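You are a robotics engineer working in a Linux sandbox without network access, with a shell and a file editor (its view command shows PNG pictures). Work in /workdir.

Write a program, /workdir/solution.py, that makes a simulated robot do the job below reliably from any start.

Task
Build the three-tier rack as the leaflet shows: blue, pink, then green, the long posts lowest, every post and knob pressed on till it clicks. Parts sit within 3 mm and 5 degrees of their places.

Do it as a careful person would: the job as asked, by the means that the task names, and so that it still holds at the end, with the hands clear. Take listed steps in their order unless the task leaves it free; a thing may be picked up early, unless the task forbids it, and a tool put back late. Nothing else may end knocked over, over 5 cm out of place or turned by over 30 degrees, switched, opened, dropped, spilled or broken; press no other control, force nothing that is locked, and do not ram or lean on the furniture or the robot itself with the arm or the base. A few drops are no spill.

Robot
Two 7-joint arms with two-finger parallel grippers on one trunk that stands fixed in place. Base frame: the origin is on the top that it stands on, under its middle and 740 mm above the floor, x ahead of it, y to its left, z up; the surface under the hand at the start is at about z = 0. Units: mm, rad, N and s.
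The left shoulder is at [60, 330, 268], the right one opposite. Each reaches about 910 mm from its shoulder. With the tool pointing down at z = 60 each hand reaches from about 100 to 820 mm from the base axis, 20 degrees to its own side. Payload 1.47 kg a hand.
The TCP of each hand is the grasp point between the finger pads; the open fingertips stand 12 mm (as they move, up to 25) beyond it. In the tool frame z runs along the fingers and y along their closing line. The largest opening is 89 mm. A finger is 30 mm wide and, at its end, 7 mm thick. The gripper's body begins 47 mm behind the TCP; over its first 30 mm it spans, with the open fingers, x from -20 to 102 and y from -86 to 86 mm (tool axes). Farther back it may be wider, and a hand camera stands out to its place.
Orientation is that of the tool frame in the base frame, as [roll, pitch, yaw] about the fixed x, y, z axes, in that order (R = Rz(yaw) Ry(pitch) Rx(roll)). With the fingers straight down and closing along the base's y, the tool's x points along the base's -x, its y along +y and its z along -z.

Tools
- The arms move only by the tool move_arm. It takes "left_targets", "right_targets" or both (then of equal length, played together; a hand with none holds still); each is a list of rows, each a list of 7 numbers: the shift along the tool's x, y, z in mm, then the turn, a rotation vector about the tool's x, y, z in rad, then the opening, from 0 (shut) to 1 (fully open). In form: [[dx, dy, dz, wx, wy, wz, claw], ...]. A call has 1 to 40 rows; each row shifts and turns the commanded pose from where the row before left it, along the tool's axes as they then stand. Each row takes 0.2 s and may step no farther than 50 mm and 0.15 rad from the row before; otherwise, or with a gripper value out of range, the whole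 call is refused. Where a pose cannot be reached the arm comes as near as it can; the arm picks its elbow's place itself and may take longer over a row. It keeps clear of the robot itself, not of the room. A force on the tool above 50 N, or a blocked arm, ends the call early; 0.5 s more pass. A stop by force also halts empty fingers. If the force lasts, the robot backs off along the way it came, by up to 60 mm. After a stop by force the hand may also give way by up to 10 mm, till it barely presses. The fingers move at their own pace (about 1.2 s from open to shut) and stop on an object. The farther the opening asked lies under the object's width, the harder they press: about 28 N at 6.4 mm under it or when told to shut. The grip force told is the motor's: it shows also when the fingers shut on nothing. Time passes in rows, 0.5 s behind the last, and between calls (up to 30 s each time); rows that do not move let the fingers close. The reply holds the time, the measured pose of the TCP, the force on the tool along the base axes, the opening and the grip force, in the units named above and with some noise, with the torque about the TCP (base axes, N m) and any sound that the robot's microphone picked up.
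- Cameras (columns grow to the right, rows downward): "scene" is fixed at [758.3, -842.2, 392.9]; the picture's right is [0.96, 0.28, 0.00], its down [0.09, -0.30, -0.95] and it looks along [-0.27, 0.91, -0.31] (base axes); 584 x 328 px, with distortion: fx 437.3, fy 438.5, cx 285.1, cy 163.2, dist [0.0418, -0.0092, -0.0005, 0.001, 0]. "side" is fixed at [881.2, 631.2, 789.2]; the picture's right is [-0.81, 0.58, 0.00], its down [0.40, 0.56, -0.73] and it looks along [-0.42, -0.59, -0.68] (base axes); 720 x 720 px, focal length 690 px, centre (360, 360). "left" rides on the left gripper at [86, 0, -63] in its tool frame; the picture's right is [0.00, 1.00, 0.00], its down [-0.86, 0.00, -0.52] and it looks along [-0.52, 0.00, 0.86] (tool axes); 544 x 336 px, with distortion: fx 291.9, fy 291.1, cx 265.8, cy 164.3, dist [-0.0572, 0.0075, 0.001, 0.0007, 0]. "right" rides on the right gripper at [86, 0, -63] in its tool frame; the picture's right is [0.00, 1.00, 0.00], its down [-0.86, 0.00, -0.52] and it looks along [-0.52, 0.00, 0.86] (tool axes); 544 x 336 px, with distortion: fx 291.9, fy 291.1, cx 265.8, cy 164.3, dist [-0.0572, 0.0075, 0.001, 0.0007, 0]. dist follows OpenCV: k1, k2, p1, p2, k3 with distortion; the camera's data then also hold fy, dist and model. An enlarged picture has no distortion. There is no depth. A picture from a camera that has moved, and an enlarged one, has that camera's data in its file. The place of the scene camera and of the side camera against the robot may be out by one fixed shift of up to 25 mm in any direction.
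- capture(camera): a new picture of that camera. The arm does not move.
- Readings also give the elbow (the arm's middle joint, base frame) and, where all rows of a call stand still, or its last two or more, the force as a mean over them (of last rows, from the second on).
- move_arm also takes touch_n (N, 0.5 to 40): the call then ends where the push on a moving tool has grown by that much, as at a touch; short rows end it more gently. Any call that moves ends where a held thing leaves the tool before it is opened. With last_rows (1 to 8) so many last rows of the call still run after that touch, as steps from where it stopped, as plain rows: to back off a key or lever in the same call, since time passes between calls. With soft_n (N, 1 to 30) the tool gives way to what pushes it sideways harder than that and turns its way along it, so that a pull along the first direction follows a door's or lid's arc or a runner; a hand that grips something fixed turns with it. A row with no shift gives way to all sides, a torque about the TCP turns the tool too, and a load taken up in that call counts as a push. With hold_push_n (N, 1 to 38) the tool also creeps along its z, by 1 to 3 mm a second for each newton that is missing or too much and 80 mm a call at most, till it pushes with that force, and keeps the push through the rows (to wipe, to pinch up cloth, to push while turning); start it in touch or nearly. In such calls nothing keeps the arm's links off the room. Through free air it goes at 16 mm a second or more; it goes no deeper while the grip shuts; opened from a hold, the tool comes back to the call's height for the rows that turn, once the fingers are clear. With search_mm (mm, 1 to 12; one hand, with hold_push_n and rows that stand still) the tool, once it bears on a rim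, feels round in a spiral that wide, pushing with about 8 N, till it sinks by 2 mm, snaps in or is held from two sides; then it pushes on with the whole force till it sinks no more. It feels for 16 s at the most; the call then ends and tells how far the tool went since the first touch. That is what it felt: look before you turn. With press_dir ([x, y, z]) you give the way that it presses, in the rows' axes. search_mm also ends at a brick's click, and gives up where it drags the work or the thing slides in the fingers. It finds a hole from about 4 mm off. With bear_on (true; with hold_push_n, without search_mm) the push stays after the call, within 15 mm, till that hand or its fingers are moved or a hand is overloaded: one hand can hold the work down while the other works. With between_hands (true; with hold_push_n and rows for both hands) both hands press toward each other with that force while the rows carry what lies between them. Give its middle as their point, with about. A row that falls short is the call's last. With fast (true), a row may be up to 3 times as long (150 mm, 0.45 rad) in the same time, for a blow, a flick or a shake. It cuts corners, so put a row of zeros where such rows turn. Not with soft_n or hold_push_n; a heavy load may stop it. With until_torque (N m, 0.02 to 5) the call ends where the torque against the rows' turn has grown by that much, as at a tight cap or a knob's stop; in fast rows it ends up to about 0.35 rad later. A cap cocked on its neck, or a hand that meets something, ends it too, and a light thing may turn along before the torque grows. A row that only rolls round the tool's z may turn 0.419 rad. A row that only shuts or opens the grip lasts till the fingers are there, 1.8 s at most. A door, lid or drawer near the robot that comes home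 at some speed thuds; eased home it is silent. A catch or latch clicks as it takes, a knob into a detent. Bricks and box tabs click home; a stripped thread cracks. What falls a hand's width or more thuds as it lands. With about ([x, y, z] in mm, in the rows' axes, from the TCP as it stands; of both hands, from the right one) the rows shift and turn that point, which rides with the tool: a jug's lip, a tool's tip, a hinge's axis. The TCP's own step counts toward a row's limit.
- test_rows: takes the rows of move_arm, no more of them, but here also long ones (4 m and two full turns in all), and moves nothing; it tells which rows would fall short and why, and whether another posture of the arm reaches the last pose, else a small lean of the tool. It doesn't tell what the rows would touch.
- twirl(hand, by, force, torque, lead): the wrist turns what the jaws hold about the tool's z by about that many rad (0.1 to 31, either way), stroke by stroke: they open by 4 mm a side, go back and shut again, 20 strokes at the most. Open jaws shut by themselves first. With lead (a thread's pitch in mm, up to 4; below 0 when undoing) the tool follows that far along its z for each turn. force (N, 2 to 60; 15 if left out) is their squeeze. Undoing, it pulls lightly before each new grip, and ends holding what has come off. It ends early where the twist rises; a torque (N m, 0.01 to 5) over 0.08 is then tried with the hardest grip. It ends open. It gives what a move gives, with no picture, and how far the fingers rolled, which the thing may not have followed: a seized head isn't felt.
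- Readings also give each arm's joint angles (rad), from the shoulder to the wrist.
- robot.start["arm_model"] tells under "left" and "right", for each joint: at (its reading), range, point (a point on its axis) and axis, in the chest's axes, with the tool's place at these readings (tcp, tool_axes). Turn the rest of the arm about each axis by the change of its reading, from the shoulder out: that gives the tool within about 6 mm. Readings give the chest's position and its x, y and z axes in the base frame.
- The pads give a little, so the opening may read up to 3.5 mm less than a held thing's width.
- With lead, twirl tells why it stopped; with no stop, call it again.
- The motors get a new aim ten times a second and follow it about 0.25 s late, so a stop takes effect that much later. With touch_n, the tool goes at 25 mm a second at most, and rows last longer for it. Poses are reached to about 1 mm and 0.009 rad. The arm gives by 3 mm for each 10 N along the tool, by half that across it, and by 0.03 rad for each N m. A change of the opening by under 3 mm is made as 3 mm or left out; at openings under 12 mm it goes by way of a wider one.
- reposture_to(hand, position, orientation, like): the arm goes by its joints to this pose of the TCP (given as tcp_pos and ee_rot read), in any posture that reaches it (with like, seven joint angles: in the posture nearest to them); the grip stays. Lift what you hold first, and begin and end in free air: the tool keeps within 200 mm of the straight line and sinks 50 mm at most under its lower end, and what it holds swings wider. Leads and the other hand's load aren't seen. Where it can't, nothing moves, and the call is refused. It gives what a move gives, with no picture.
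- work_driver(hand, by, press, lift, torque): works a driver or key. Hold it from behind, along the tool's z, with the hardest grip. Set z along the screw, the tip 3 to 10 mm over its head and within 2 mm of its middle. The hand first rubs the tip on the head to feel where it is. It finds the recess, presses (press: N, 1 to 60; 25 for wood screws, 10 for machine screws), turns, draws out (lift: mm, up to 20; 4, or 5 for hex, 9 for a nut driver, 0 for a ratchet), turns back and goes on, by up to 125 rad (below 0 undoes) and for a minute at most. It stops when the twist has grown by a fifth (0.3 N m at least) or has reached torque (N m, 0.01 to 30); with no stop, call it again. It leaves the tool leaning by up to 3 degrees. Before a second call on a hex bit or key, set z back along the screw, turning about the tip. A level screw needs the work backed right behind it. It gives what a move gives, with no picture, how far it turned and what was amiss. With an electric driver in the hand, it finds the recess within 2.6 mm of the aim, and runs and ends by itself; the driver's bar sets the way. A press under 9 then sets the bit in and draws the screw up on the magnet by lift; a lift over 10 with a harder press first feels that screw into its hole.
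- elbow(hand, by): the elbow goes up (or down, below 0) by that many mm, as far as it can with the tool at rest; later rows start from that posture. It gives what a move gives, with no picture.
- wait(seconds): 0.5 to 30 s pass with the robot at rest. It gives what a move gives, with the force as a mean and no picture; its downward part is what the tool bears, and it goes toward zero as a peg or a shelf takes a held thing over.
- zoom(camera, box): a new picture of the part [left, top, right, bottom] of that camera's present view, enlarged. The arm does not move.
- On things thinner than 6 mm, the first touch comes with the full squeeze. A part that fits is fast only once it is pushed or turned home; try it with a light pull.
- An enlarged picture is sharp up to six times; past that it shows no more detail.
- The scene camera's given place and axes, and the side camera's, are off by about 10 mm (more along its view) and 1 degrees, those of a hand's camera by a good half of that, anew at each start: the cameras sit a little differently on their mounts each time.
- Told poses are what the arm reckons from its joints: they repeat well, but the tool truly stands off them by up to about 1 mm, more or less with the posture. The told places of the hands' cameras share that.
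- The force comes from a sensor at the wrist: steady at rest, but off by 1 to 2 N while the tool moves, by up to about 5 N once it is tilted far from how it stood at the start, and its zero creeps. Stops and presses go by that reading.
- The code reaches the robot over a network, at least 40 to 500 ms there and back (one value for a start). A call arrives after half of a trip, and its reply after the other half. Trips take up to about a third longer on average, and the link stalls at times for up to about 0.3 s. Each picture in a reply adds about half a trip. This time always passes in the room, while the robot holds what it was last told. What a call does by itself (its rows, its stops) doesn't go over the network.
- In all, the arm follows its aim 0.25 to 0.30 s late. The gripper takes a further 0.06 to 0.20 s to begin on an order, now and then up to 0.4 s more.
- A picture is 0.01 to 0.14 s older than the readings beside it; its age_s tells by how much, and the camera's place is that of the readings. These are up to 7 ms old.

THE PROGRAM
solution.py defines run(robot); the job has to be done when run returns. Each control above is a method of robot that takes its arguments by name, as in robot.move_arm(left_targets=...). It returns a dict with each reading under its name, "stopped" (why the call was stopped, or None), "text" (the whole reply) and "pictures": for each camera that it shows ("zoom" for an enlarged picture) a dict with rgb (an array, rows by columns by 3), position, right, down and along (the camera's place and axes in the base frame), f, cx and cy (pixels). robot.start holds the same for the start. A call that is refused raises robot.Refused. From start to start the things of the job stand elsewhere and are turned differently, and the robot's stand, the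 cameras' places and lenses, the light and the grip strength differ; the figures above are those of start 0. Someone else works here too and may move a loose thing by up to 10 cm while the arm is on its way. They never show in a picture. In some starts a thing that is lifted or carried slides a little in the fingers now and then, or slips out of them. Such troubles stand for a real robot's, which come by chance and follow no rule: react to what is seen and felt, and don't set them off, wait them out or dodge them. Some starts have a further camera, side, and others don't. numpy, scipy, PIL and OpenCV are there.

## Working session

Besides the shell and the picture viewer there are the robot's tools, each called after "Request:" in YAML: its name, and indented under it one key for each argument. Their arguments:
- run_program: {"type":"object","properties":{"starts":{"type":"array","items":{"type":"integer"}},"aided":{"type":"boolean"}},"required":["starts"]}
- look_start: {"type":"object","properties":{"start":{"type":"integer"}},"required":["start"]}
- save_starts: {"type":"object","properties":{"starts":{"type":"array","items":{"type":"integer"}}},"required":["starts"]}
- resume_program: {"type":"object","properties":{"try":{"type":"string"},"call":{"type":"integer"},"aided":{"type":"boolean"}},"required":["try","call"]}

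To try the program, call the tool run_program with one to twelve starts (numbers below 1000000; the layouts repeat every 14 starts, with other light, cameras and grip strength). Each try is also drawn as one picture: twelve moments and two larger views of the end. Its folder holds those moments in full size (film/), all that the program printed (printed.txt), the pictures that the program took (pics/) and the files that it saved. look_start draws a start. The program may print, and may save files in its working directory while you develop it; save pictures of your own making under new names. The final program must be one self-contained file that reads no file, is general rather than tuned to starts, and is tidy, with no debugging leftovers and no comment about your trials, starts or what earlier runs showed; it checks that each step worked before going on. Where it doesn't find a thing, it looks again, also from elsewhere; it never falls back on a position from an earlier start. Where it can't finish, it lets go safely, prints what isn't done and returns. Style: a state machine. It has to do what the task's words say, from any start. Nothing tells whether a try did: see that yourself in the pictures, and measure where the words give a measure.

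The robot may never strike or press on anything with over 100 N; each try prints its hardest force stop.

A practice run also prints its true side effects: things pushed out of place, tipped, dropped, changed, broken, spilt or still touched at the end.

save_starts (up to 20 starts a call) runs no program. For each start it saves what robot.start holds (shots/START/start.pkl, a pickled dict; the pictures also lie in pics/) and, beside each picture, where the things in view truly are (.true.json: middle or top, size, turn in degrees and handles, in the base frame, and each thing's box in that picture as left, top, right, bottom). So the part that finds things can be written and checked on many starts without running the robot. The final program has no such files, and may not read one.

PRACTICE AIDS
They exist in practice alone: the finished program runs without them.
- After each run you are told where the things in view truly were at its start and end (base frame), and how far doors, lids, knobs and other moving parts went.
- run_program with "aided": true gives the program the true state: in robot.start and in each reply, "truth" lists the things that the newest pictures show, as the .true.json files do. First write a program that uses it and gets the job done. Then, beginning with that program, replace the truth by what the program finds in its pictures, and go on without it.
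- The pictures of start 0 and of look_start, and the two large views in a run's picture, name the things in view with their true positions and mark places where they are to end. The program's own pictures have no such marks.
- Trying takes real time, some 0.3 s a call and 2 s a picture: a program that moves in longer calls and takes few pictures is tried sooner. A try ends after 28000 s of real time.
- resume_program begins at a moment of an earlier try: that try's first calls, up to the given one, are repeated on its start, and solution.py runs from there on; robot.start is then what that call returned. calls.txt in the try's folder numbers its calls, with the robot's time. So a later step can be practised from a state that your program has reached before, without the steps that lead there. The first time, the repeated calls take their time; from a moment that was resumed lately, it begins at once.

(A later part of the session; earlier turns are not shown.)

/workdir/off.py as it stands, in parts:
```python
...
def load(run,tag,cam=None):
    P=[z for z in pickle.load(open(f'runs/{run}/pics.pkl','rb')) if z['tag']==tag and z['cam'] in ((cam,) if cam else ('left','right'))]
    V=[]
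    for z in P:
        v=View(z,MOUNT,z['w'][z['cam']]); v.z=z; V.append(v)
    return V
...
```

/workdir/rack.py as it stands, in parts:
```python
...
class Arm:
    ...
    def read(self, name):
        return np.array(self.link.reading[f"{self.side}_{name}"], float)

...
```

Request:
run_program:
  starts: [56,57,58,59,60,61,62,64,65,66,67,68]
  aided: true

```text
start 56: the program ran to its end; ended at 648 s after 393 calls; force stops 0; side effects: tiers short0 is still touched; picture: runs/011_start56/film.png
truly, at the start (base frame, mm): pink rack tier middle [366.0, 356.0, 30.0], turned -90.0 degrees; green rack tier middle [382.0, -291.0, 30.0], turned 105.0 degrees; long post middle [560.0, -105.0, 52.0], turned -90.0 degrees; long post middle [530.0, -165.0, 52.0], turned -90.0 degrees; long post middle [560.0, -225.0, 52.0], turned -90.0 degrees; long post middle [530.0, -285.0, 52.0], turned -90.0 degrees; short post middle [542.0, 166.0, 22.0], turned -17.0 degrees; short post middle [502.0, 13.0, 22.0], turned 93.0 degrees; short post middle [418.0, 189.0, 22.0], turned 139.0 degrees; short post middle [513.0, 116.0, 22.0], turned -175.0 degrees; rack knob middle [519.0, 75.0, 23.0], turned -141.0 degrees; rack knob middle [400.0, -91.0, 23.0], turned 73.0 degrees; rack knob middle [471.0, 194.0, 23.0], turned 82.0 degrees; rack knob middle [458.0, 236.0, 23.0], turned 70.0 degrees; blue rack tier middle [410.0, 45.0, 30.0], turned 90.0 degrees; black kit board middle [460.0, 45.0, 11.0], turned 90.0 degrees
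truly, at the end (base frame, mm): pink rack tier middle [410.0, 43.0, 126.0], turned 90.0 degrees; green rack tier middle [382.0, -291.0, 30.0], turned 105.0 degrees; long post middle [354.0, -49.0, 78.0], turned -91.0 degrees; long post middle [468.0, -49.0, 78.0], turned -91.0 degrees; long post middle [467.0, 135.0, 78.0], turned -91.0 degrees; long post middle [353.0, 135.0, 78.0], turned -91.0 degrees; short post middle [470.0, 203.0, 247.0], turned 138.0 degrees; short post middle [353.0, 134.0, 164.0], turned -177.0 degrees; short post middle [353.0, -50.0, 164.0], turned 29.0 degrees; short post middle [467.0, -49.0, 164.0], turned 153.0 degrees; rack knob middle [519.0, 75.0, 23.0], turned -141.0 degrees; rack knob middle [400.0, -91.0, 23.0], turned 73.0 degrees; rack knob middle [471.0, 194.0, 23.0], turned 82.0 degrees; rack knob middle [458.0, 236.0, 23.0], turned 70.0 degrees; blue rack tier middle [410.0, 43.0, 30.0], turned 90.0 degrees; black kit board middle [460.0, 45.0, 11.0], turned 90.0 degrees
PICK: the short post is not where it was
PICK: the short post is not where it was
FIT_PART: the right arm does not get to its goal
RECOVER: the right arm does not get to its goal
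RECOVER: the right arm does not get to its goal
The hands could not be cleared: the right arm does not get to its goal
Stopped, because the right arm does not get to its goal. Not done: 1 x short post, green tier, 4 x knob.
real 1020 s, 94 views

start 57: the program ran to its end; ended at 772 s after 466 calls; force stops 0; side effects: none; picture: runs/011_start57/film.png
truly, at the start (base frame, mm): pink rack tier middle [390.0, 225.0, 30.0], turned 90.0 degrees; green rack tier middle [342.0, -392.0, 30.0], turned 33.0 degrees; long post middle [560.0, -205.0, 52.0], turned -90.0 degrees; long post middle [530.0, -265.0, 52.0], turned -90.0 degrees; long post middle [560.0, -325.0, 52.0], turned -90.0 degrees; long post middle [530.0, -385.0, 52.0], turned -90.0 degrees; short post middle [597.0, 201.0, 22.0], turned -46.0 degrees; short post middle [512.0, 279.0, 22.0], turned 118.0 degrees; short post middle [571.0, 145.0, 22.0], turned -119.0 degrees; short post middle [439.0, 87.0, 22.0], turned -24.0 degrees; rack knob middle [518.0, -167.0, 23.0], turned 23.0 degrees; rack knob middle [593.0, -48.0, 23.0], turned -160.0 degrees; rack knob middle [531.0, -73.0, 23.0], turned 26.0 degrees; rack knob middle [518.0, 101.0, 23.0], turned 85.0 degrees; three-tier rack leaflet middle [175.0, -55.0, 133.0], turned 90.0 degrees; blue rack tier middle [410.0, -55.0, 30.0], turned 90.0 degrees
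truly, at the end (base frame, mm): pink rack tier middle [410.0, -55.0, 126.0], turned -90.0 degrees; green rack tier middle [410.0, -55.0, 202.0], turned -91.0 degrees; long post middle [353.0, -147.0, 78.0], turned -91.0 degrees; long post middle [467.0, -148.0, 78.0], turned -91.0 degrees; long post middle [354.0, 37.0, 78.0], turned -91.0 degrees; long post middle [468.0, 36.0, 78.0], turned -91.0 degrees; short post middle [353.0, -147.0, 164.0], turned 150.0 degrees; short post middle [468.0, 36.0, 164.0], turned 158.0 degrees; short post middle [467.0, -148.0, 164.0], turned 173.0 degrees; short post middle [354.0, 37.0, 164.0], turned 177.0 degrees; rack knob middle [468.0, 36.0, 221.0], turned 67.0 degrees; rack knob middle [352.0, -146.0, 221.0], turned -161.0 degrees; rack knob middle [466.0, -148.0, 221.0], turned 68.0 degrees; rack knob middle [354.0, 38.0, 221.0], turned -35.0 degrees; blue t-shirt middle [235.0, -649.0, 28.0], its own corners (two of the hem, then the upper outer ends) [[298.0, -667.0, 2.0], [269.0, -580.0, 2.0], [239.0, -553.0, 1.0], [279.0, -731.0, 1.0]], the middle of its top edge [135.0, -628.0, 2.0], 20% lying open
The rack is built.
real 1260 s, 108 views

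start 58: the program ran to its end; ended at 545 s after 321 calls; force stops 0; side effects: none; picture: runs/011_start58/film.png
truly, at the start (base frame, mm): pink rack tier middle [330.0, 367.0, 30.0], turned -14.0 degrees; green rack tier middle [356.0, -316.0, 30.0], turned -25.0 degrees; long post middle [560.0, -105.0, 52.0], turned -90.0 degrees; long post middle [530.0, -165.0, 52.0], turned -90.0 degrees; long post middle [560.0, -225.0, 52.0], turned -90.0 degrees; long post middle [530.0, -285.0, 52.0], turned -90.0 degrees; short post middle [560.0, 195.0, 42.0], turned -90.0 degrees; short post middle [494.0, 350.0, 22.0], turned 81.0 degrees; short post middle [424.0, 186.0, 22.0], turned -179.0 degrees; short post middle [560.0, 247.0, 22.0], turned -163.0 degrees; rack knob middle [495.0, 213.0, 23.0], turned 176.0 degrees; rack knob middle [391.0, -84.0, 23.0], turned 12.0 degrees; rack knob middle [553.0, -33.0, 23.0], turned 166.0 degrees; rack knob middle [557.0, 145.0, 23.0], turned 158.0 degrees; blue rack tier middle [410.0, 45.0, 30.0], turned 90.0 degrees; black kit board middle [460.0, 45.0, 11.0], turned 90.0 degrees
truly, at the end (base frame, mm): pink rack tier middle [330.0, 367.0, 30.0], turned -14.0 degrees; green rack tier middle [356.0, -316.0, 30.0], turned -24.0 degrees; long post middle [389.0, -91.0, 78.0], turned -89.0 degrees; long post middle [503.0, -84.0, 78.0], turned -88.0 degrees; long post middle [551.0, -181.0, 52.0], turned -94.0 degrees; long post middle [379.0, 93.0, 78.0], turned -90.0 degrees; short post middle [560.0, 195.0, 42.0], turned -90.0 degrees; short post middle [492.0, 351.0, 22.0], turned 171.0 degrees; short post middle [425.0, 231.0, 22.0], turned -88.0 degrees; short post middle [560.0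, 248.0, 22.0], turned 108.0 degrees; rack knob middle [495.0, 213.0, 23.0], turned 176.0 degrees; rack knob middle [405.0, -103.0, 23.0], turned -4.0 degrees; rack knob middle [553.0, -33.0, 23.0], turned 166.0 degrees; rack knob middle [557.0, 145.0, 23.0], turned 158.0 degrees; blue rack tier middle [441.0, 4.0, 30.0], turned 93.0 degrees; black kit board middle [460.0, 45.0, 11.0], turned 90.0 degrees
FIT_PART: the right arm does not get to its goal
FIT_PART: the right arm does not get to its goal
FIT_PART: the right arm does not get to its goal
FIT_PART: the right arm does not get to its goal
FIT_PART: the right arm does not get to its goal
The hands could not be cleared: the long post slipped out of the right hand
Stopped, because the right arm does not get to its goal. Not done: 1 x long post, pink tier, 4 x short post, green tier, 4 x knob.
real 776 s, 78 views

start 59: the program ran to its end; ended at 958 s after 564 calls; force stops 0; side effects: none; picture: runs/011_start59/film.png
truly, at the start (base frame, mm): pink rack tier middle [390.0, 225.0, 30.0], turned 90.0 degrees; green rack tier middle [390.0, -397.0, 30.0], turned 86.0 degrees; long post middle [560.0, -205.0, 52.0], turned -90.0 degrees; long post middle [530.0, -265.0, 52.0], turned -90.0 degrees; long post middle [560.0, -325.0, 52.0], turned -90.0 degrees; long post middle [530.0, -385.0, 52.0], turned -90.0 degrees; short post middle [512.0, 14.0, 22.0], turned -35.0 degrees; short post middle [566.0, 81.0, 22.0], turned 14.0 degrees; short post middle [569.0, -32.0, 22.0], turned 50.0 degrees; short post middle [403.0, 82.0, 22.0], turned -11.0 degrees; rack knob middle [376.0, -192.0, 23.0], turned 164.0 degrees; rack knob middle [409.0, -254.0, 23.0], turned -122.0 degrees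; rack knob middle [492.0, 154.0, 23.0], turned -13.0 degrees; rack knob middle [492.0, 218.0, 23.0], turned -127.0 degrees; three-tier rack leaflet middle [169.0, 11.0, 133.0], turned 91.0 degrees; blue rack tier middle [410.0, -55.0, 30.0], turned 90.0 degrees
truly, at the end (base frame, mm): pink rack tier middle [409.0, -55.0, 126.0], turned -89.0 degrees; green rack tier middle [409.0, -55.0, 202.0], turned -89.0 degrees; long post middle [354.0, -149.0, 78.0], turned -90.0 degrees; long post middle [468.0, -147.0, 78.0], turned -90.0 degrees; long post middle [465.0, 37.0, 78.0], turned -85.0 degrees; long post middle [351.0, 35.0, 78.0], turned -90.0 degrees; short post middle [465.0, 38.0, 164.0], turned -131.0 degrees; short post middle [468.0, -146.0, 164.0], turned 153.0 degrees; short post middle [351.0, 36.0, 164.0], turned 178.0 degrees; short post middle [354.0, -148.0, 164.0], turned 176.0 degrees; rack knob middle [376.0, -192.0, 23.0], turned 164.0 degrees; rack knob middle [409.0, -254.0, 23.0], turned -122.0 degrees; rack knob middle [492.0, 154.0, 23.0], turned -13.0 degrees; rack knob middle [495.0, 218.0, 23.0], turned -123.0 degrees; blue t-shirt middle [235.0, -649.0, 28.0], its own corners (two of the hem, then the upper outer ends) [[298.0, -667.0, 2.0], [269.0, -580.0, 2.0], [239.0, -553.0, 1.0], [279.0, -731.0, 1.0]], the middle of its top edge [135.0, -628.0, 2.0], 20% lying open
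PICK: the fingers met something on the way down to the short post
HAND_OVER: the hands met on passing the part
HAND_OVER: the hands met on passing the part
HAND_OVER: the short post slipped out of the right hand
FIT_PART: the knob is not to be seen in the left hand
Stopped, because the knob is not to be seen in the left hand. Not done: 4 x knob.
real 1436 s, 136 views

start 60: the program ran to its end; ended at 949 s after 475 calls; force stops 0; side effects: none; picture: runs/011_start60/film.png
truly, at the start (base frame, mm): pink rack tier middle [390.0, 275.0, 30.0], turned 90.0 degrees; green rack tier middle [348.0, -353.0, 30.0], turned 76.0 degrees; long post middle [560.0, -155.0, 52.0], turned -90.0 degrees; long post middle [530.0, -215.0, 52.0], turned -90.0 degrees; long post middle [560.0, -275.0, 52.0], turned -90.0 degrees; long post middle [530.0, -335.0, 52.0], turned -90.0 degrees; short post middle [533.0, 136.0, 22.0], turned -127.0 degrees; short post middle [437.0, 134.0, 22.0], turned -161.0 degrees; short post middle [516.0, 91.0, 22.0], turned -26.0 degrees; short post middle [570.0, 312.0, 22.0], turned -66.0 degrees; rack knob middle [550.0, -113.0, 23.0], turned 99.0 degrees; rack knob middle [408.0, -154.0, 23.0], turned -85.0 degrees; rack knob middle [496.0, -186.0, 23.0], turned 164.0 degrees; rack knob middle [513.0, 282.0, 23.0], turned -178.0 degrees; blue rack tier middle [410.0, -5.0, 30.0], turned 90.0 degrees; three-tier rack leaflet middle [165.0, 3.0, 133.0], turned 92.0 degrees
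truly, at the end (base frame, mm): pink rack tier middle [410.0, -5.0, 126.0], turned -90.0 degrees; green rack tier middle [410.0, -5.0, 202.0], turned -90.0 degrees; long post middle [353.0, 88.0, 78.0], turned -91.0 degrees; long post middle [467.0, 87.0, 78.0], turned -91.0 degrees; long post middle [466.0, -97.0, 78.0], turned -91.0 degrees; long post middle [352.0, -96.0, 78.0], turned -91.0 degrees; short post middle [352.0, -96.0, 164.0], turned 175.0 degrees; short post middle [468.0, 87.0, 164.0], turned 48.0 degrees; short post middle [466.0, -97.0, 164.0], turned 178.0 degrees; short post middle [354.0, 88.0, 164.0], turned 172.0 degrees; rack knob middle [550.0, -113.0, 23.0], turned 99.0 degrees; rack knob middle [408.0, -154.0, 23.0], turned -85.0 degrees; rack knob middle [496.0, -186.0, 23.0], turned 164.0 degrees; rack knob middle [513.0, 282.0, 23.0], turned -178.0 degrees; blue t-shirt middle [235.0, -599.0, 28.0], its own corners (two of the hem, then the upper outer ends) [[298.0, -617.0, 2.0], [269.0, -530.0, 2.0], [239.0, -503.0, 1.0], [279.0, -681.0, 1.0]], the middle of its top edge [135.0, -578.0, 2.0], 20% lying open
PICK: the left hand did not get hold of the short post
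PICK: the left hand did not get hold of the short post
PICK: the short post is not where it was
PLAN: no knob is to be seen
PRESS_HOME: the knob does not click home
Stopped, because the knob does not click home. Not done: 4 x knob.
real 1419 s, 125 views

start 61: the program ran to its end; ended at 433 s after 258 calls; force stops 0; side effects: none; picture: runs/011_start61/film.png
truly, at the start (base frame, mm): pink rack tier middle [404.0, 302.0, 30.0], turned -1.0 degrees; green rack tier middle [372.0, -349.0, 30.0], turned -64.0 degrees; long post middle [560.0, -155.0, 52.0], turned -90.0 degrees; long post middle [530.0, -215.0, 52.0], turned -90.0 degrees; long post middle [560.0, -275.0, 52.0], turned -90.0 degrees; long post middle [530.0, -335.0, 52.0], turned -90.0 degrees; short post middle [526.0, -127.0, 22.0], turned -24.0 degrees; short post middle [557.0, 186.0, 22.0], turned 28.0 degrees; short post middle [590.0, 231.0, 22.0], turned -35.0 degrees; short post middle [528.0, 142.0, 22.0], turned -38.0 degrees; rack knob middle [541.0, 6.0, 23.0], turned 146.0 degrees; rack knob middle [445.0, 194.0, 23.0], turned 173.0 degrees; rack knob middle [518.0, -58.0, 23.0], turned 112.0 degrees; rack knob middle [515.0, 91.0, 23.0], turned -143.0 degrees; blue rack tier middle [410.0, -5.0, 30.0], turned 90.0 degrees; black kit board middle [460.0, -5.0, 11.0], turned 90.0 degrees
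truly, at the end (base frame, mm): pink rack tier middle [404.0, 302.0, 30.0], turned -2.0 degrees; green rack tier middle [372.0, -349.0, 30.0], turned -64.0 degrees; long post middle [372.0, 31.0, 25.0], turned -1.0 degrees; long post middle [354.0, -97.0, 78.0], turned -90.0 degrees; long post middle [352.0, 87.0, 78.0], turned -90.0 degrees; long post middle [468.0, -96.0, 78.0], turned -91.0 degrees; short post middle [525.0, -129.0, 22.0], turned -114.0 degrees; short post middle [599.0, 154.0, 22.0], turned 163.0 degrees; short post middle [589.0, 230.0, 22.0], turned -125.0 degrees; short post middle [527.0, 141.0, 22.0], turned -128.0 degrees; rack knob middle [541.0, 6.0, 23.0], turned 146.0 degrees; rack knob middle [445.0, 194.0, 23.0], turned 173.0 degrees; rack knob middle [518.0, -58.0, 23.0], turned 111.0 degrees; rack knob middle [515.0, 91.0, 23.0], turned -143.0 degrees; blue t-shirt middle [235.0, -599.0, 28.0], its own corners (two of the hem, then the upper outer ends) [[298.0, -617.0, 2.0], [269.0, -530.0, 2.0], [239.0, -503.0, 1.0], [279.0, -681.0, 1.0]], the middle of its top edge [135.0, -578.0, 2.0], 20% lying open
FIT_PART: the long post does not stand on its stud
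PLAN: no long post is within reach
PLAN: no long post is within reach
PLAN: no long post is within reach
PLAN: no long post is within reach
Stopped, because no long post is within reach. Not done: 1 x long post, pink tier, 4 x short post, green tier, 4 x knob.
real 666 s, 82 views

start 62: the program ran to its end; ended at 933 s after 573 calls; force stops 0; side effects: none; picture: runs/011_start62/film.png
truly, at the start (base frame, mm): pink rack tier middle [384.0, 261.0, 30.0], turned 75.0 degrees; green rack tier middle [433.0, -295.0, 30.0], turned -87.0 degrees; long post middle [560.0, -205.0, 52.0], turned -90.0 degrees; long post middle [530.0, -265.0, 52.0], turned -90.0 degrees; long post middle [560.0, -325.0, 52.0], turned -90.0 degrees; long post middle [530.0, -385.0, 52.0], turned -90.0 degrees; short post middle [525.0, 203.0, 21.0], turned -97.0 degrees; short post middle [493.0, 238.0, 21.0], turned 44.0 degrees; short post middle [592.0, 264.0, 22.0], turned -89.0 degrees; short post middle [481.0, 78.0, 22.0], turned 127.0 degrees; rack knob middle [574.0, -102.0, 23.0], turned 95.0 degrees; rack knob middle [517.0, 17.0, 23.0], turned 167.0 degrees; rack knob middle [341.0, 92.0, 23.0], turned 123.0 degrees; rack knob middle [524.0, -55.0, 23.0], turned 145.0 degrees; blue rack tier middle [410.0, -55.0, 30.0], turned 90.0 degrees; three-tier rack leaflet middle [170.0, -39.0, 133.0], turned 89.0 degrees
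truly, at the end (base frame, mm): pink rack tier middle [410.0, -51.0, 126.0], turned -89.0 degrees; green rack tier middle [410.0, -51.0, 202.0], turned 91.0 degrees; long post middle [352.0, 41.0, 78.0], turned -90.0 degrees; long post middle [469.0, -141.0, 78.0], turned -90.0 degrees; long post middle [466.0, 43.0, 78.0], turned -90.0 degrees; long post middle [355.0, -143.0, 78.0], turned -90.0 degrees; short post middle [355.0, -144.0, 164.0], turned 153.0 degrees; short post middle [469.0, -142.0, 164.0], turned 42.0 degrees; short post middle [352.0, 40.0, 164.0], turned 177.0 degrees; short post middle [466.0, 42.0, 164.0], turned 154.0 degrees; rack knob middle [355.0, -144.0, 221.0], turned 91.0 degrees; rack knob middle [430.0, 27.0, 197.0], turned 40.0 degrees; rack knob middle [352.0, 40.0, 221.0], turned -26.0 degrees; rack knob middle [469.0, -142.0, 221.0], turned -140.0 degrees; blue t-shirt middle [235.0, -649.0, 28.0], its own corners (two of the hem, then the upper outer ends) [[298.0, -667.0, 2.0], [269.0, -580.0, 2.0], [239.0, -553.0, 1.0], [279.0, -731.0, 1.0]], the middle of its top edge [135.0, -628.0, 2.0], 20% lying open
FIT_PART: the knob does not stand on its stud
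PLAN: no knob is to be seen
PLAN: no knob is to be seen
PLAN: no knob is to be seen
PLAN: no knob is to be seen
Stopped, because no knob is to be seen. Not done: 1 x knob.
real 1520 s, 149 views

start 64: the program ran to its end; ended at 1017 s after 581 calls; force stops 0; side effects: none; picture: runs/011_start64/film.png
truly, at the start (base frame, mm): pink rack tier middle [390.0, 225.0, 30.0], turned 90.0 degrees; green rack tier middle [364.0, -404.0, 30.0], turned -59.0 degrees; long post middle [560.0, -205.0, 52.0], turned -90.0 degrees; long post middle [530.0, -265.0, 52.0], turned -90.0 degrees; long post middle [560.0, -325.0, 52.0], turned -90.0 degrees; long post middle [530.0, -385.0, 52.0], turned -90.0 degrees; short post middle [521.0, -87.0, 22.0], turned -94.0 degrees; short post middle [575.0, 52.0, 22.0], turned 132.0 degrees; short post middle [523.0, 108.0, 22.0], turned 52.0 degrees; short post middle [494.0, 165.0, 22.0], turned 9.0 degrees; rack knob middle [520.0, 46.0, 23.0], turned -28.0 degrees; rack knob middle [509.0, -26.0, 23.0], turned -25.0 degrees; rack knob middle [580.0, 93.0, 23.0], turned -100.0 degrees; rack knob middle [395.0, 73.0, 23.0], turned -27.0 degrees; blue rack tier middle [410.0, -55.0, 30.0], turned 90.0 degrees; black kit board middle [460.0, -55.0, 11.0], turned 90.0 degrees
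truly, at the end (base frame, mm): pink rack tier middle [410.0, -57.0, 126.0], turned -90.0 degrees; green rack tier middle [410.0, -58.0, 202.0], turned 89.0 degrees; long post middle [352.0, -148.0, 78.0], turned -91.0 degrees; long post middle [466.0, -149.0, 78.0], turned -91.0 degrees; long post middle [354.0, 36.0, 78.0], turned -91.0 degrees; long post middle [468.0, 35.0, 78.0], turned -91.0 degrees; short post middle [354.0, 35.0, 164.0], turned -157.0 degrees; short post middle [352.0, -149.0, 164.0], turned 152.0 degrees; short post middle [468.0, 34.0, 164.0], turned 154.0 degrees; short post middle [466.0, -150.0, 164.0], turned -179.0 degrees; rack knob middle [468.0, 34.0, 221.0], turned -72.0 degrees; rack knob middle [352.0, -149.0, 221.0], turned 34.0 degrees; rack knob middle [354.0, 35.0, 221.0], turned -144.0 degrees; rack knob middle [466.0, -150.0, 221.0], turned -43.0 degrees; blue t-shirt middle [235.0, -649.0, 28.0], its own corners (two of the hem, then the upper outer ends) [[298.0, -667.0, 2.0], [269.0, -580.0, 2.0], [239.0, -553.0, 1.0], [279.0, -731.0, 1.0]], the middle of its top edge [135.0, -628.0, 2.0], 20% lying open
PICK: the fingers met something on the way down to the pink
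FIT_PART: the knob is not to be seen in the left hand
SURVEY: the left arm was stopped: stopped in row 7 (left hand): the arm was blocked (upper arm on something outside); the commanded pose is now the measured one
PRESS_HOME: the knob does not click home
The rack is built.
real 1543 s, 149 views

start 65: the program ran to its end; ended at 852 s after 494 calls; force stops 1, the hardest at 50 N; side effects: none; picture: runs/011_start65/film.png
truly, at the start (base frame, mm): pink rack tier middle [315.0, 380.0, 30.0], turned 163.0 degrees; green rack tier middle [361.0, -269.0, 30.0], turned 87.0 degrees; long post middle [560.0, -105.0, 52.0], turned -90.0 degrees; long post middle [530.0, -165.0, 52.0], turned -90.0 degrees; long post middle [560.0, -225.0, 52.0], turned -90.0 degrees; long post middle [530.0, -285.0, 52.0], turned -90.0 degrees; short post middle [470.0, 183.0, 22.0], turned 147.0 degrees; short post middle [379.0, 213.0, 22.0], turned -177.0 degrees; short post middle [535.0, 338.0, 22.0], turned -143.0 degrees; short post middle [447.0, 231.0, 22.0], turned -35.0 degrees; rack knob middle [418.0, -107.0, 23.0], turned 78.0 degrees; rack knob middle [505.0, -120.0, 23.0], turned 168.0 degrees; rack knob middle [579.0, 132.0, 23.0], turned 179.0 degrees; rack knob middle [543.0, -29.0, 23.0], turned 145.0 degrees; blue rack tier middle [410.0, 45.0, 30.0], turned 90.0 degrees; three-tier rack leaflet middle [166.0, 4.0, 133.0], turned 91.0 degrees
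truly, at the end (base frame, mm): pink rack tier middle [413.0, 44.0, 126.0], turned -90.0 degrees; green rack tier middle [413.0, 44.0, 202.0], turned -90.0 degrees; long post middle [469.0, -48.0, 78.0], turned -91.0 degrees; long post middle [355.0, 136.0, 78.0], turned -90.0 degrees; long post middle [355.0, -48.0, 78.0], turned -91.0 degrees; long post middle [469.0, 136.0, 78.0], turned -93.0 degrees; short post middle [356.0, -48.0, 164.0], turned 152.0 degrees; short post middle [470.0, 136.0, 164.0], turned 175.0 degrees; short post middle [470.0, -48.0, 164.0], turned 174.0 degrees; short post middle [356.0, 136.0, 164.0], turned 134.0 degrees; rack knob middle [470.0, 136.0, 221.0], turned 82.0 degrees; rack knob middle [356.0, -48.0, 221.0], turned -57.0 degrees; rack knob middle [356.0, 136.0, 221.0], turned -180.0 degrees; rack knob middle [470.0, -48.0, 221.0], turned 177.0 degrees; blue t-shirt middle [235.0, -549.0, 28.0], its own corners (two of the hem, then the upper outer ends) [[298.0, -567.0, 2.0], [269.0, -480.0, 2.0], [239.0, -453.0, 1.0], [279.0, -631.0, 1.0]], the middle of its top edge [135.0, -528.0, 2.0], 20% lying open
PICK: the left hand did not get hold of the short post
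The rack is built.
real 1434 s, 119 views

start 66: the program ran to its end; ended at 1160 s after 593 calls; force stops 1, the hardest at 50 N; side effects: none; picture: runs/011_start66/film.png
truly, at the start (base frame, mm): pink rack tier middle [341.0, 303.0, 30.0], turned -3.0 degrees; green rack tier middle [345.0, -300.0, 30.0], turned 178.0 degrees; long post middle [560.0, -155.0, 52.0], turned -90.0 degrees; long post middle [530.0, -215.0, 52.0], turned -90.0 degrees; long post middle [560.0, -275.0, 52.0], turned -90.0 degrees; long post middle [530.0, -335.0, 52.0], turned -90.0 degrees; short post middle [587.0, 287.0, 22.0], turned -130.0 degrees; short post middle [372.0, 186.0, 22.0], turned 102.0 degrees; short post middle [527.0, 263.0, 22.0], turned 117.0 degrees; short post middle [544.0, 145.0, 21.0], turned -172.0 degrees; rack knob middle [531.0, 49.0, 23.0], turned 2.0 degrees; rack knob middle [583.0, -81.0, 23.0], turned 127.0 degrees; rack knob middle [447.0, 163.0, 23.0], turned -87.0 degrees; rack knob middle [527.0, -66.0, 23.0], turned 80.0 degrees; blue rack tier middle [410.0, -5.0, 30.0], turned 90.0 degrees; black kit board middle [460.0, -5.0, 11.0], turned 90.0 degrees
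truly, at the end (base frame, mm): pink rack tier middle [410.0, -5.0, 126.0], turned 90.0 degrees; green rack tier middle [411.0, -5.0, 202.0], turned 90.0 degrees; long post middle [353.0, -97.0, 78.0], turned -90.0 degrees; long post middle [467.0, -98.0, 78.0], turned -91.0 degrees; long post middle [467.0, 86.0, 78.0], turned -91.0 degrees; long post middle [353.0, 87.0, 78.0], turned -91.0 degrees; short post middle [467.0, -97.0, 164.0], turned 176.0 degrees; short post middle [354.0, 87.0, 164.0], turned 173.0 degrees; short post middle [353.0, -97.0, 164.0], turned 154.0 degrees; short post middle [468.0, 87.0, 164.0], turned 152.0 degrees; rack knob middle [354.0, 87.0, 221.0], turned -43.0 degrees; rack knob middle [354.0, -97.0, 221.0], turned 123.0 degrees; rack knob middle [476.0, 90.0, 225.0], turned -90.0 degrees; rack knob middle [468.0, -97.0, 221.0], turned 139.0 degrees; blue t-shirt middle [235.0, -599.0, 28.0], its own corners (two of the hem, then the upper outer ends) [[298.0, -617.0, 2.0], [269.0, -530.0, 2.0], [239.0, -503.0, 1.0], [279.0, -681.0, 1.0]], the middle of its top edge [135.0, -578.0, 2.0], 20% lying open
PICK: the left hand did not get hold of the knob
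PRESS_HOME: the knob does not click home
FIT_PART: the knob is not to be seen in the left hand
FIT_PART: the knob does not stand on its stud
INSPECT: a knob is missing from the rack
Stopped, because a knob is missing from the rack. Not done: 1 x knob.
real 1685 s, 153 views

start 67: the program ran to its end; ended at 892 s after 424 calls; force stops 0; side effects: none; picture: runs/011_start67/film.png
truly, at the start (base frame, mm): pink rack tier middle [338.0, 260.0, 30.0], turned -175.0 degrees; green rack tier middle [360.0, -400.0, 30.0], turned 122.0 degrees; long post middle [560.0, -205.0, 52.0], turned -90.0 degrees; long post middle [530.0, -265.0, 52.0], turned -90.0 degrees; long post middle [560.0, -325.0, 52.0], turned -90.0 degrees; long post middle [530.0, -385.0, 52.0], turned -90.0 degrees; short post middle [514.0, -131.0, 22.0], turned 134.0 degrees; short post middle [430.0, 98.0, 22.0], turned 78.0 degrees; short post middle [485.0, 274.0, 22.0], turned -21.0 degrees; short post middle [539.0, 108.0, 22.0], turned -111.0 degrees; rack knob middle [560.0, -163.0, 23.0], turned 46.0 degrees; rack knob middle [571.0, -11.0, 23.0], turned 6.0 degrees; rack knob middle [494.0, 100.0, 23.0], turned -135.0 degrees; rack knob middle [514.0, -51.0, 23.0], turned 23.0 degrees; blue rack tier middle [410.0, -55.0, 30.0], turned 90.0 degrees; black kit board middle [460.0, -55.0, 11.0], turned 90.0 degrees
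truly, at the end (base frame, mm): pink rack tier middle [411.0, -57.0, 126.0], turned -90.0 degrees; green rack tier middle [360.0, -400.0, 30.0], turned 122.0 degrees; long post middle [354.0, 36.0, 78.0], turned -91.0 degrees; long post middle [467.0, -148.0, 78.0], turned -91.0 degrees; long post middle [468.0, 36.0, 78.0], turned -90.0 degrees; long post middle [353.0, -148.0, 78.0], turned -91.0 degrees; short post middle [513.0, -132.0, 22.0], turned -137.0 degrees; short post middle [439.0, 177.0, 22.0], turned -158.0 degrees; short post middle [468.0, -149.0, 164.0], turned 177.0 degrees; short post middle [354.0, -148.0, 164.0], turned 174.0 degrees; rack knob middle [560.0, -163.0, 23.0], turned 46.0 degrees; rack knob middle [571.0, -11.0, 23.0], turned 6.0 degrees; rack knob middle [494.0, 100.0, 23.0], turned -135.0 degrees; rack knob middle [514.0, -51.0, 23.0], turned 23.0 degrees; blue rack tier middle [411.0, -56.0, 30.0], turned 90.0 degrees; black kit board middle [460.0, -55.0, 11.0], turned 90.0 degrees
PICK: the short post slipped out of the left hand
HAND_OVER: the hands met on passing the part
HAND_OVER: the hands met on passing the part
HAND_OVER: the hands met on passing the part
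HAND_OVER: the hands met on passing the part
The hands could not be cleared: the short post slipped out of the left hand
Stopped, because the hands met on passing the part. Not done: 2 x short post, green tier, 4 x knob.
real 1260 s, 109 views

start 68: the program ran to its end; ended at 1064 s after 643 calls; force stops 0; side effects: none; picture: runs/011_start68/film.png
truly, at the start (base frame, mm): pink rack tier middle [390.0, 325.0, 30.0], turned 90.0 degrees; green rack tier middle [361.0, -329.0, 30.0], turned -8.0 degrees; long post middle [560.0, -105.0, 52.0], turned -90.0 degrees; long post middle [530.0, -165.0, 52.0], turned -90.0 degrees; long post middle [560.0, -225.0, 52.0], turned -90.0 degrees; long post middle [530.0, -285.0, 52.0], turned -90.0 degrees; short post middle [525.0, 153.0, 22.0], turned 129.0 degrees; short post middle [495.0, 238.0, 22.0], turned 43.0 degrees; short post middle [523.0, 317.0, 22.0], turned -21.0 degrees; short post middle [509.0, 109.0, 22.0], turned -102.0 degrees; rack knob middle [551.0, 49.0, 23.0], turned -93.0 degrees; rack knob middle [520.0, -107.0, 23.0], turned 74.0 degrees; rack knob middle [528.0, -67.0, 23.0], turned -72.0 degrees; rack knob middle [359.0, 194.0, 23.0], turned -151.0 degrees; three-tier rack leaflet middle [161.0, -20.0, 133.0], turned 90.0 degrees; blue rack tier middle [410.0, 45.0, 30.0], turned 90.0 degrees
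truly, at the end (base frame, mm): pink rack tier middle [412.0, 47.0, 126.0], turned -90.0 degrees; green rack tier middle [412.0, 47.0, 202.0], turned -90.0 degrees; long post middle [356.0, 139.0, 78.0], turned -91.0 degrees; long post middle [355.0, -45.0, 78.0], turned -91.0 degrees; long post middle [469.0, -45.0, 78.0], turned -90.0 degrees; long post middle [470.0, 139.0, 78.0], turned -91.0 degrees; short post middle [469.0, -45.0, 164.0], turned 149.0 degrees; short post middle [469.0, 139.0, 164.0], turned 177.0 degrees; short post middle [355.0, -45.0, 164.0], turned 176.0 degrees; short post middle [355.0, 139.0, 164.0], turned 174.0 degrees; rack knob middle [355.0, 140.0, 221.0], turned -112.0 degrees; rack knob middle [354.0, -44.0, 221.0], turned 60.0 degrees; rack knob middle [468.0, -45.0, 221.0], turned 19.0 degrees; rack knob middle [469.0, 139.0, 221.0], turned 73.0 degrees; blue t-shirt middle [235.0, -549.0, 28.0], its own corners (two of the hem, then the upper outer ends) [[298.0, -567.0, 2.0], [269.0, -480.0, 2.0], [239.0, -453.0, 1.0], [279.0, -631.0, 1.0]], the middle of its top edge [135.0, -528.0, 2.0], 20% lying open
FIT_PART: the knob is not to be seen in the left hand
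FIT_PART: the knob is not to be seen in the left hand
FIT_PART: the knob does not go onto its stud
The rack is built.
real 1691 s, 156 views
```

```bash
cd /workdir && cat > lg.py <<'EOF'
"""lg.py run k before [after] [q] : context of the k-th trouble (k int) or of time (t123) or pattern"""
import sys,re,glob
run=sorted(glob.glob(f'runs/*start{sys.argv[1]}' if '_' not in sys.argv[1] else 'runs/'+sys.argv[1].replace('_','_start')))[-1]
L=open(run+'/log.txt').read().split('\n'); k=sys.argv[2]; b=int(sys.argv[3]); a=int(sys.argv[4]) if len(sys.argv)>4 else 0
L=[l for l in L if not l.startswith((' view','== LOWER','== PLAN','== TAKE'))]
if k.isdigit(): i=[i for i,l in enumerate(L) if l.startswith('!!')][int(k)]
elif k[0]=='t' and k[1].isdigit(): i=next(i for i,l in enumerate(L) if l.startswith(' t') and l[2].isdigit() and float(l.split()[0][1:])>=float(k[1:]))
else: i=next(i for i,l in enumerate(L) if k in l)
print('---',run)
for l in L[max(0,i-b):i+a+1]:
    if 'q' not in sys.argv[5:]: l=re.sub(r' q \[.*?\] e [0-9.]*','',l)
    l=re.sub(r"\{'stopped': .stopped in row (\d+) \(\w+ hand\): (.{0,48}).*",r'STOP\1 \2',l).replace('the force on the tool changed by as much as was ','touch')
    l=re.sub(r"\{'(seconds|touch_n)': [0-9.]+\}",'',l); l=re.sub(r'(-?\d+\.\d\d)\d',r'\1',l)
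    l=re.sub(r' +',' ',l.replace(',','').replace('follow<','').replace('<g ',' ').replace('array','')).replace('[ ','[').replace(' ]',']')
    print(l[:700 if l.startswith('stock') else 230])
EOF
python3 lg.py 56 2 9 0 q; python3 lg.py 58 0 8 0 q
```

```text
--- runs/011_start56
 t614.0 l go<hand_over 6 [450.5 361.0 203.5] [-3.12 -0.62 -1.58] F [-0.3 0.3 -0.8] w 36.0 0.1 q [1.3 -1.4 -1.3 2.2 -0.7 1.4 -1.1] e 332.1 
 t618.3 l travel<park 18 [471.0 471.4 319.7] [3.13 -0.00 -0.00] F [0.1 0.2 -0.2] w 36.0 0.0 q [1.2 -0.6 -1.2 1.9 -0.5 1.5 0.1] e 520.2 
== FIT_PART 
 t621.0 r travel<aim_part 20 [460.1 208.8 232.0] [-2.72 -0.22 0.46] F [0.6 -0.2 -0.3] w 18.7 27.8 q [3.1 -1.1 -1.6 1.5 -1.0 1.1 0.9] e 392.9 {'right hand out of reach approached as far as the arm can': 'row 10 (row 10: joint 1 at 
 t622.1 r rest<travel<aim_part 0 [459.9 209.0 232.0] [-2.72 -0.22 0.45] F [0.8 0.0 -0.4] w 18.7 27.5 q [3.1 -1.1 -1.6 1.5 -1.1 1.1 0.9] e 392.9 
 t623.1 r travel<aim_part 10 [462.2 202.0 232.7] [-2.77 -0.23 0.51] F [0.9 -0.4 -0.5] w 18.7 28.6 q [3.1 -1.1 -1.6 1.5 -1.0 1.1 0.8] e 396.0 {'right hand out of reach approached as far as the arm can': 'row 2 (row 2: joint 1 at it
 t624.2 r rest<travel<aim_part 0 [462.2 202.0 232.6] [-2.77 -0.23 0.51] F [0.9 -0.5 -0.6] w 18.7 28.2 q [3.1 -1.1 -1.6 1.5 -1.0 1.1 0.8] e 396.0 
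 t625.2 r travel<aim_part 10 [463.9 196.9 232.7] [-2.80 -0.24 0.56] F [0.9 -0.4 -0.5] w 18.7 27.7 q [3.1 -1.1 -1.6 1.5 -1.0 1.1 0.8] e 398.1 {'right hand out of reach approached as far as the arm can': 'row 2 (row 2: joint 1 at it
 t626.3 r rest<travel<aim_part 0 [464.0 196.8 232.7] [-2.80 -0.24 0.56] F [0.9 -0.2 -0.5] w 18.7 27.7 q [3.1 -1.1 -1.6 1.5 -1.0 1.1 0.8] e 397.9 
!! TROUBLE the right arm does not get to its goal
--- runs/011_start58
 t183.6 r go<pick 5 [561.1 -225.8 122.1] [-3.13 0.00 1.30] F [-0.2 0.4 -0.4] w 18.8 27.9 q [2.2 -1.1 -1.6 1.9 -1.1 1.4 -0.4] e 406.0 
== FIT_PART 
 t187.7 r travel<aim_part 23 [366.9 122.6 242.9] [-3.13 -0.00 1.29] F [-0.3 0.4 -0.4] w 18.8 28.0 q [3.1 -0.8 -1.6 1.6 -0.8 1.5 0.2] e 463.8 {'right hand out of reach approached as far as the arm can': 'row 17 (row 17: joint 1 at 
 t188.8 r rest<travel<aim_part 0 [367.1 122.2 242.9] [-3.13 -0.00 1.29] F [0.1 0.3 -0.4] w 18.8 27.9 q [3.1 -0.8 -1.6 1.6 -0.8 1.5 0.2] e 463.8 
 t189.9 r travel<aim_part 5 [365.2 125.4 216.1] [-3.13 -0.00 1.28] F [0.1 0.1 -0.1] w 18.8 27.9 q [3.1 -1.0 -1.6 1.7 -1.0 1.5 0.3] e 436.1 {'right hand out of reach approached as far as the arm can': 'row 2 (row 2: joint 1 at its 
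 t191.0 r rest<travel<aim_part 0 [365.4 125.4 216.4] [-3.13 -0.00 1.28] F [0.3 0.3 0.0] w 18.8 28.3 q [3.1 -1.0 -1.6 1.7 -1.0 1.5 0.3] e 436.1 
 t192.0 r travel<aim_part 4 [364.5 127.1 199.1] [-3.13 -0.01 1.28] F [-0.3 0.5 -0.2] w 18.8 27.8 q [3.1 -0.9 -1.6 1.7 -0.9 1.4 0.3] e 443.9 {'right hand out of reach approached as far as the arm can': 'row 2 (row 2: joint 1 at its
 t193.1 r rest<travel<aim_part 0 [364.6 127.2 199.2] [-3.13 -0.01 1.28] F [-0.1 0.5 -0.1] w 18.8 28.0 q [3.1 -0.9 -1.6 1.7 -0.9 1.4 0.3] e 443.9 
!! TROUBLE the right arm does not get to its goal
```

```bash
cd /workdir && grep -m1 -o "'right hand out of reach.*" runs/011_start58/log.txt; grep -c "out of reach" runs/011*/log.txt; python3 - <<'EOF'
import pickle,numpy as np,re,glob
for s in (0,1,2,3,5,7,14,16):
    d=pickle.load(open(f'shots/{s}/start.pkl','rb')); print(s,d['chest position'],d['right_joint angles'],d['right_tcp_pos'],d['left_joint angles'],d['left_tcp_pos'])
d=pickle.load(open(f'shots/0/start.pkl','rb'))
for side in ('right','left'):
  for k,v in d['arm_model'][side].items(): print(k,v)
EOF
grep -m30 " r " runs/011_start58/log.txt | sed -e 's/F \[.*q \[/q [/' -e 's/follow<//' -e 's/,//g'| cut -c1-170 | sed -n '1,3p;5p;7,14p'
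```

```text
'right hand out of reach, approached as far as the arm can': 'row 17 (row 17: joint 1 at its end (1 is at the shoulder); short by 15.0 mm and 0.0 rad)'}
runs/011_start56/log.txt:18
runs/011_start57/log.txt:0
runs/011_start58/log.txt:29
runs/011_start59/log.txt:0
runs/011_start60/log.txt:0
runs/011_start61/log.txt:0
runs/011_start62/log.txt:0
runs/011_start64/log.txt:1
runs/011_start65/log.txt:0
runs/011_start66/log.txt:0
runs/011_start67/log.txt:0
runs/011_start68/log.txt:0
0 [0.1, -0.0, 267.9] [1.794, -0.511, -1.55, 1.878, -0.534, 1.316, -2.745] [549.2, -331.0, 255.1] [1.216, -0.564, -0.944, 2.244, -0.469, 1.286, -2.646] [444.2, 296.4, 255.2]
1 [0.1, -0.0, 268.0] [1.431, -0.457, -0.894, 2.204, -0.37, 1.258, -2.431] [426.8, -179.7, 262.0] [1.07, -0.436, -0.403, 2.129, -0.169, 1.419, -2.416] [367.1, 137.1, 330.6]
2 [-0.1, 0.1, 268.0] [0.597, 0.621, -0.84, 1.421, 0.466, 1.306, 2.871] [665.2, -330.2, 216.1] [1.279, -0.686, -1.094, 2.147, -0.609, 1.391, -2.719] [462.5, 370.6, 264.9]
3 [0.1, -0.0, 267.9] [1.061, -0.478, -0.407, 2.166, -0.185, 1.422, -2.419] [361.7, -149.3, 328.1] [0.833, -0.414, -0.428, 2.194, -0.169, 1.333, -2.662] [410.5, 214.1, 301.3]
5 [-0.1, 0.1, 267.9] [0.588, 0.614, -0.824, 1.421, 0.456, 1.302, 2.878] [665.1, -330.1, 216.0] [0.672, -0.41, -0.293, 2.124, -0.117, 1.412, -2.721] [407.3, 220.3, 332.1]
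7 [-0.0, -0.0, 268.0] [0.298, 0.066, 0.246, 1.847, -0.017, 1.23, -2.592] [486.1, -76.5, 269.1] [-0.63, -0.134, 0.421, 2.079, 0.058, 1.185, 2.906] [491.3, 411.4, 260.9]
14 [-0.1, 0.1, 267.9] [0.513, 0.574, -0.705, 1.426, 0.375, 1.279, 2.922] [665.3, -330.3, 216.3] [1.14, -0.846, -0.611, 2.175, -0.449, 1.702, -2.499] [352.8, 299.3, 361.0]
16 [-0.1, 0.2, 268.1] [1.253, -0.737, -0.995, 2.271, -0.611, 1.368, -2.599] [434.1, -329.8, 252.2] [1.543, -1.002, -1.044, 2.244, -0.817, 1.564, -2.34] [431.2, 302.1, 252.5]
at [1.79402, -0.51138, -1.54933, 1.87728, -0.53372, 1.31685, -2.74488]
range [[-3.05433, 3.05433], [-2.02458, 2.05949], [-3.05433, 3.05433], [-0.05236, 3.15905], [-3.05433, 3.05433], [-1.65806, 3.10669], [-3.05433, 3.05433]]
point [[60.0, -330.0, 0.0], [60.0, -330.0, 0.0], [91.7, -469.8, 255.6], [142.7, -457.2, 256.1], [479.2, -359.3, 234.1], [479.2, -359.3, 234.1], [549.3, -330.4, 137.0]]
axis [[0.0, 0.0, 1.0], [-0.9752, -0.2214, 0.0], [0.1084, -0.4772, 0.8721], [-0.214, 0.8455, 0.4893], [0.8929, 0.3724, -0.2531], [-0.3858, 0.9226, -0.0034], [-0.0004, -0.0039, -1.0]]
slides [False, False, False, False, False, False, False]
tcp [549.2, -331.0, -12.8]
tool_axes [[-1.0, 0.0007, 0.0004], [0.0007, 1.0, -0.0039], [-0.0004, -0.0039, -1.0]]
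at [1.21649, -0.56461, -0.94405, 2.24397, -0.4688, 1.28596, -2.64574]
range [[-3.05433, 3.05433], [-2.02458, 2.05949], [-3.05433, 3.05433], [-0.05236, 3.15905], [-3.05433, 3.05433], [-1.65806, 3.10669], [-3.05433, 3.05433]]
point [[60.0, 330.0, 0.0], [60.0, 330.0, 0.0], [5.6, 477.0, 247.6], [54.5, 467.4, 264.0], [377.4, 332.5, 234.0], [377.4, 332.5, 234.0], [444.2, 296.4, 137.0]]
axis [[0.0, 0.0, -1.0], [0.9379, 0.3469, 0.0], [0.1856, -0.5019, -0.8448], [0.3128, 0.8452, -0.4334], [-0.844, 0.4566, 0.2814], [0.4758, 0.8795, 0.0001], [0.0002, -0.0003, 1.0]]
slides [False, False, False, False, False, False, False]
tcp [444.2, 296.4, -12.8]
tool_axes [[-1.0, 0.0, 0.0002], [0.0, 1.0, 0.0003], [-0.0002, 0.0003, -1.0]]
 t14.0 r travel<park 31  [469.8 -469.8 319.6] [3.14 -0.002 0.0] q [0.8 -0.3 -1.0 1.9 -0.3 1.4 -0.1] e 554.9 
 t29.2 r go<look_around 5  [466.8 -450.0 325.9] [-3.141 -0.342 -0.003] q [0.7 -0.7 -0.8 2.3 -0.5 1.1 0.1] e 520.8 
 t31.3 r go<look_around 6  [570.4 -339.8 300.7] [3.138 -0.005 -0.004] q [0.9 0.2 -1.0 1.7 0.2 1.3 -0.1] e 551.0 
 t35.3 r go<look_around 6  [570.9 -140.6 300.4] [3.14 -0.005 -0.002] q [1.0 0.3 -0.8 1.6 0.2 1.4 0.2] e 537.0 
 t40.9 r go<look_around 13  [470.3 -470.9 319.7] [3.141 0.002 0.0] q [1.2 -0.7 -1.2 1.9 -0.6 1.5 0.2] e 512.2 
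 t69.6 r travel<calibrate 17  [376.4 38.0 150.5] [-3.141 -0.495 0.195] q [1.4 -0.0 -0.5 2.4 -0.8 0.5 1.4] e 561.9 
 t73.8 r travel<calibrate 17  [406.9 82.9 173.6] [-3.14 -0.003 1.696] q [1.2 0.3 -0.4 1.8 0.1 1.0 -0.9] e 534.0 
 t77.0 r travel<calibrate 12  [469.2 92.6 169.7] [-3.14 0.208 0.701] q [1.1 0.7 -0.5 1.3 0.3 1.5 -0.1] e 465.0 
 t80.2 r travel<calibrate 12  [447.7 33.1 173.0] [-3.14 -0.004 -0.303] q [1.4 0.3 -0.8 1.9 0.3 1.0 0.9] e 532.0 
 t83.6 r travel<calibrate 13  [418.1 7.2 173.7] [-3.14 0.0 -1.402] q [1.7 0.2 -1.0 2.0 0.2 1.0 2.0] e 547.0 
 t87.6 r travel<park 16  [469.6 -470.7 319.9] [-3.14 0.002 -0.005] q [1.4 -0.9 -1.1 1.9 -0.8 1.7 0.3] e 469.9 
 t124.0 r travel<pick 15  [561.6 -106.8 140.2] [-3.138 0.004 1.304] q [2.5 -1.0 -1.7 1.8 -1.1 1.4 -0.2] e 411.0 
```

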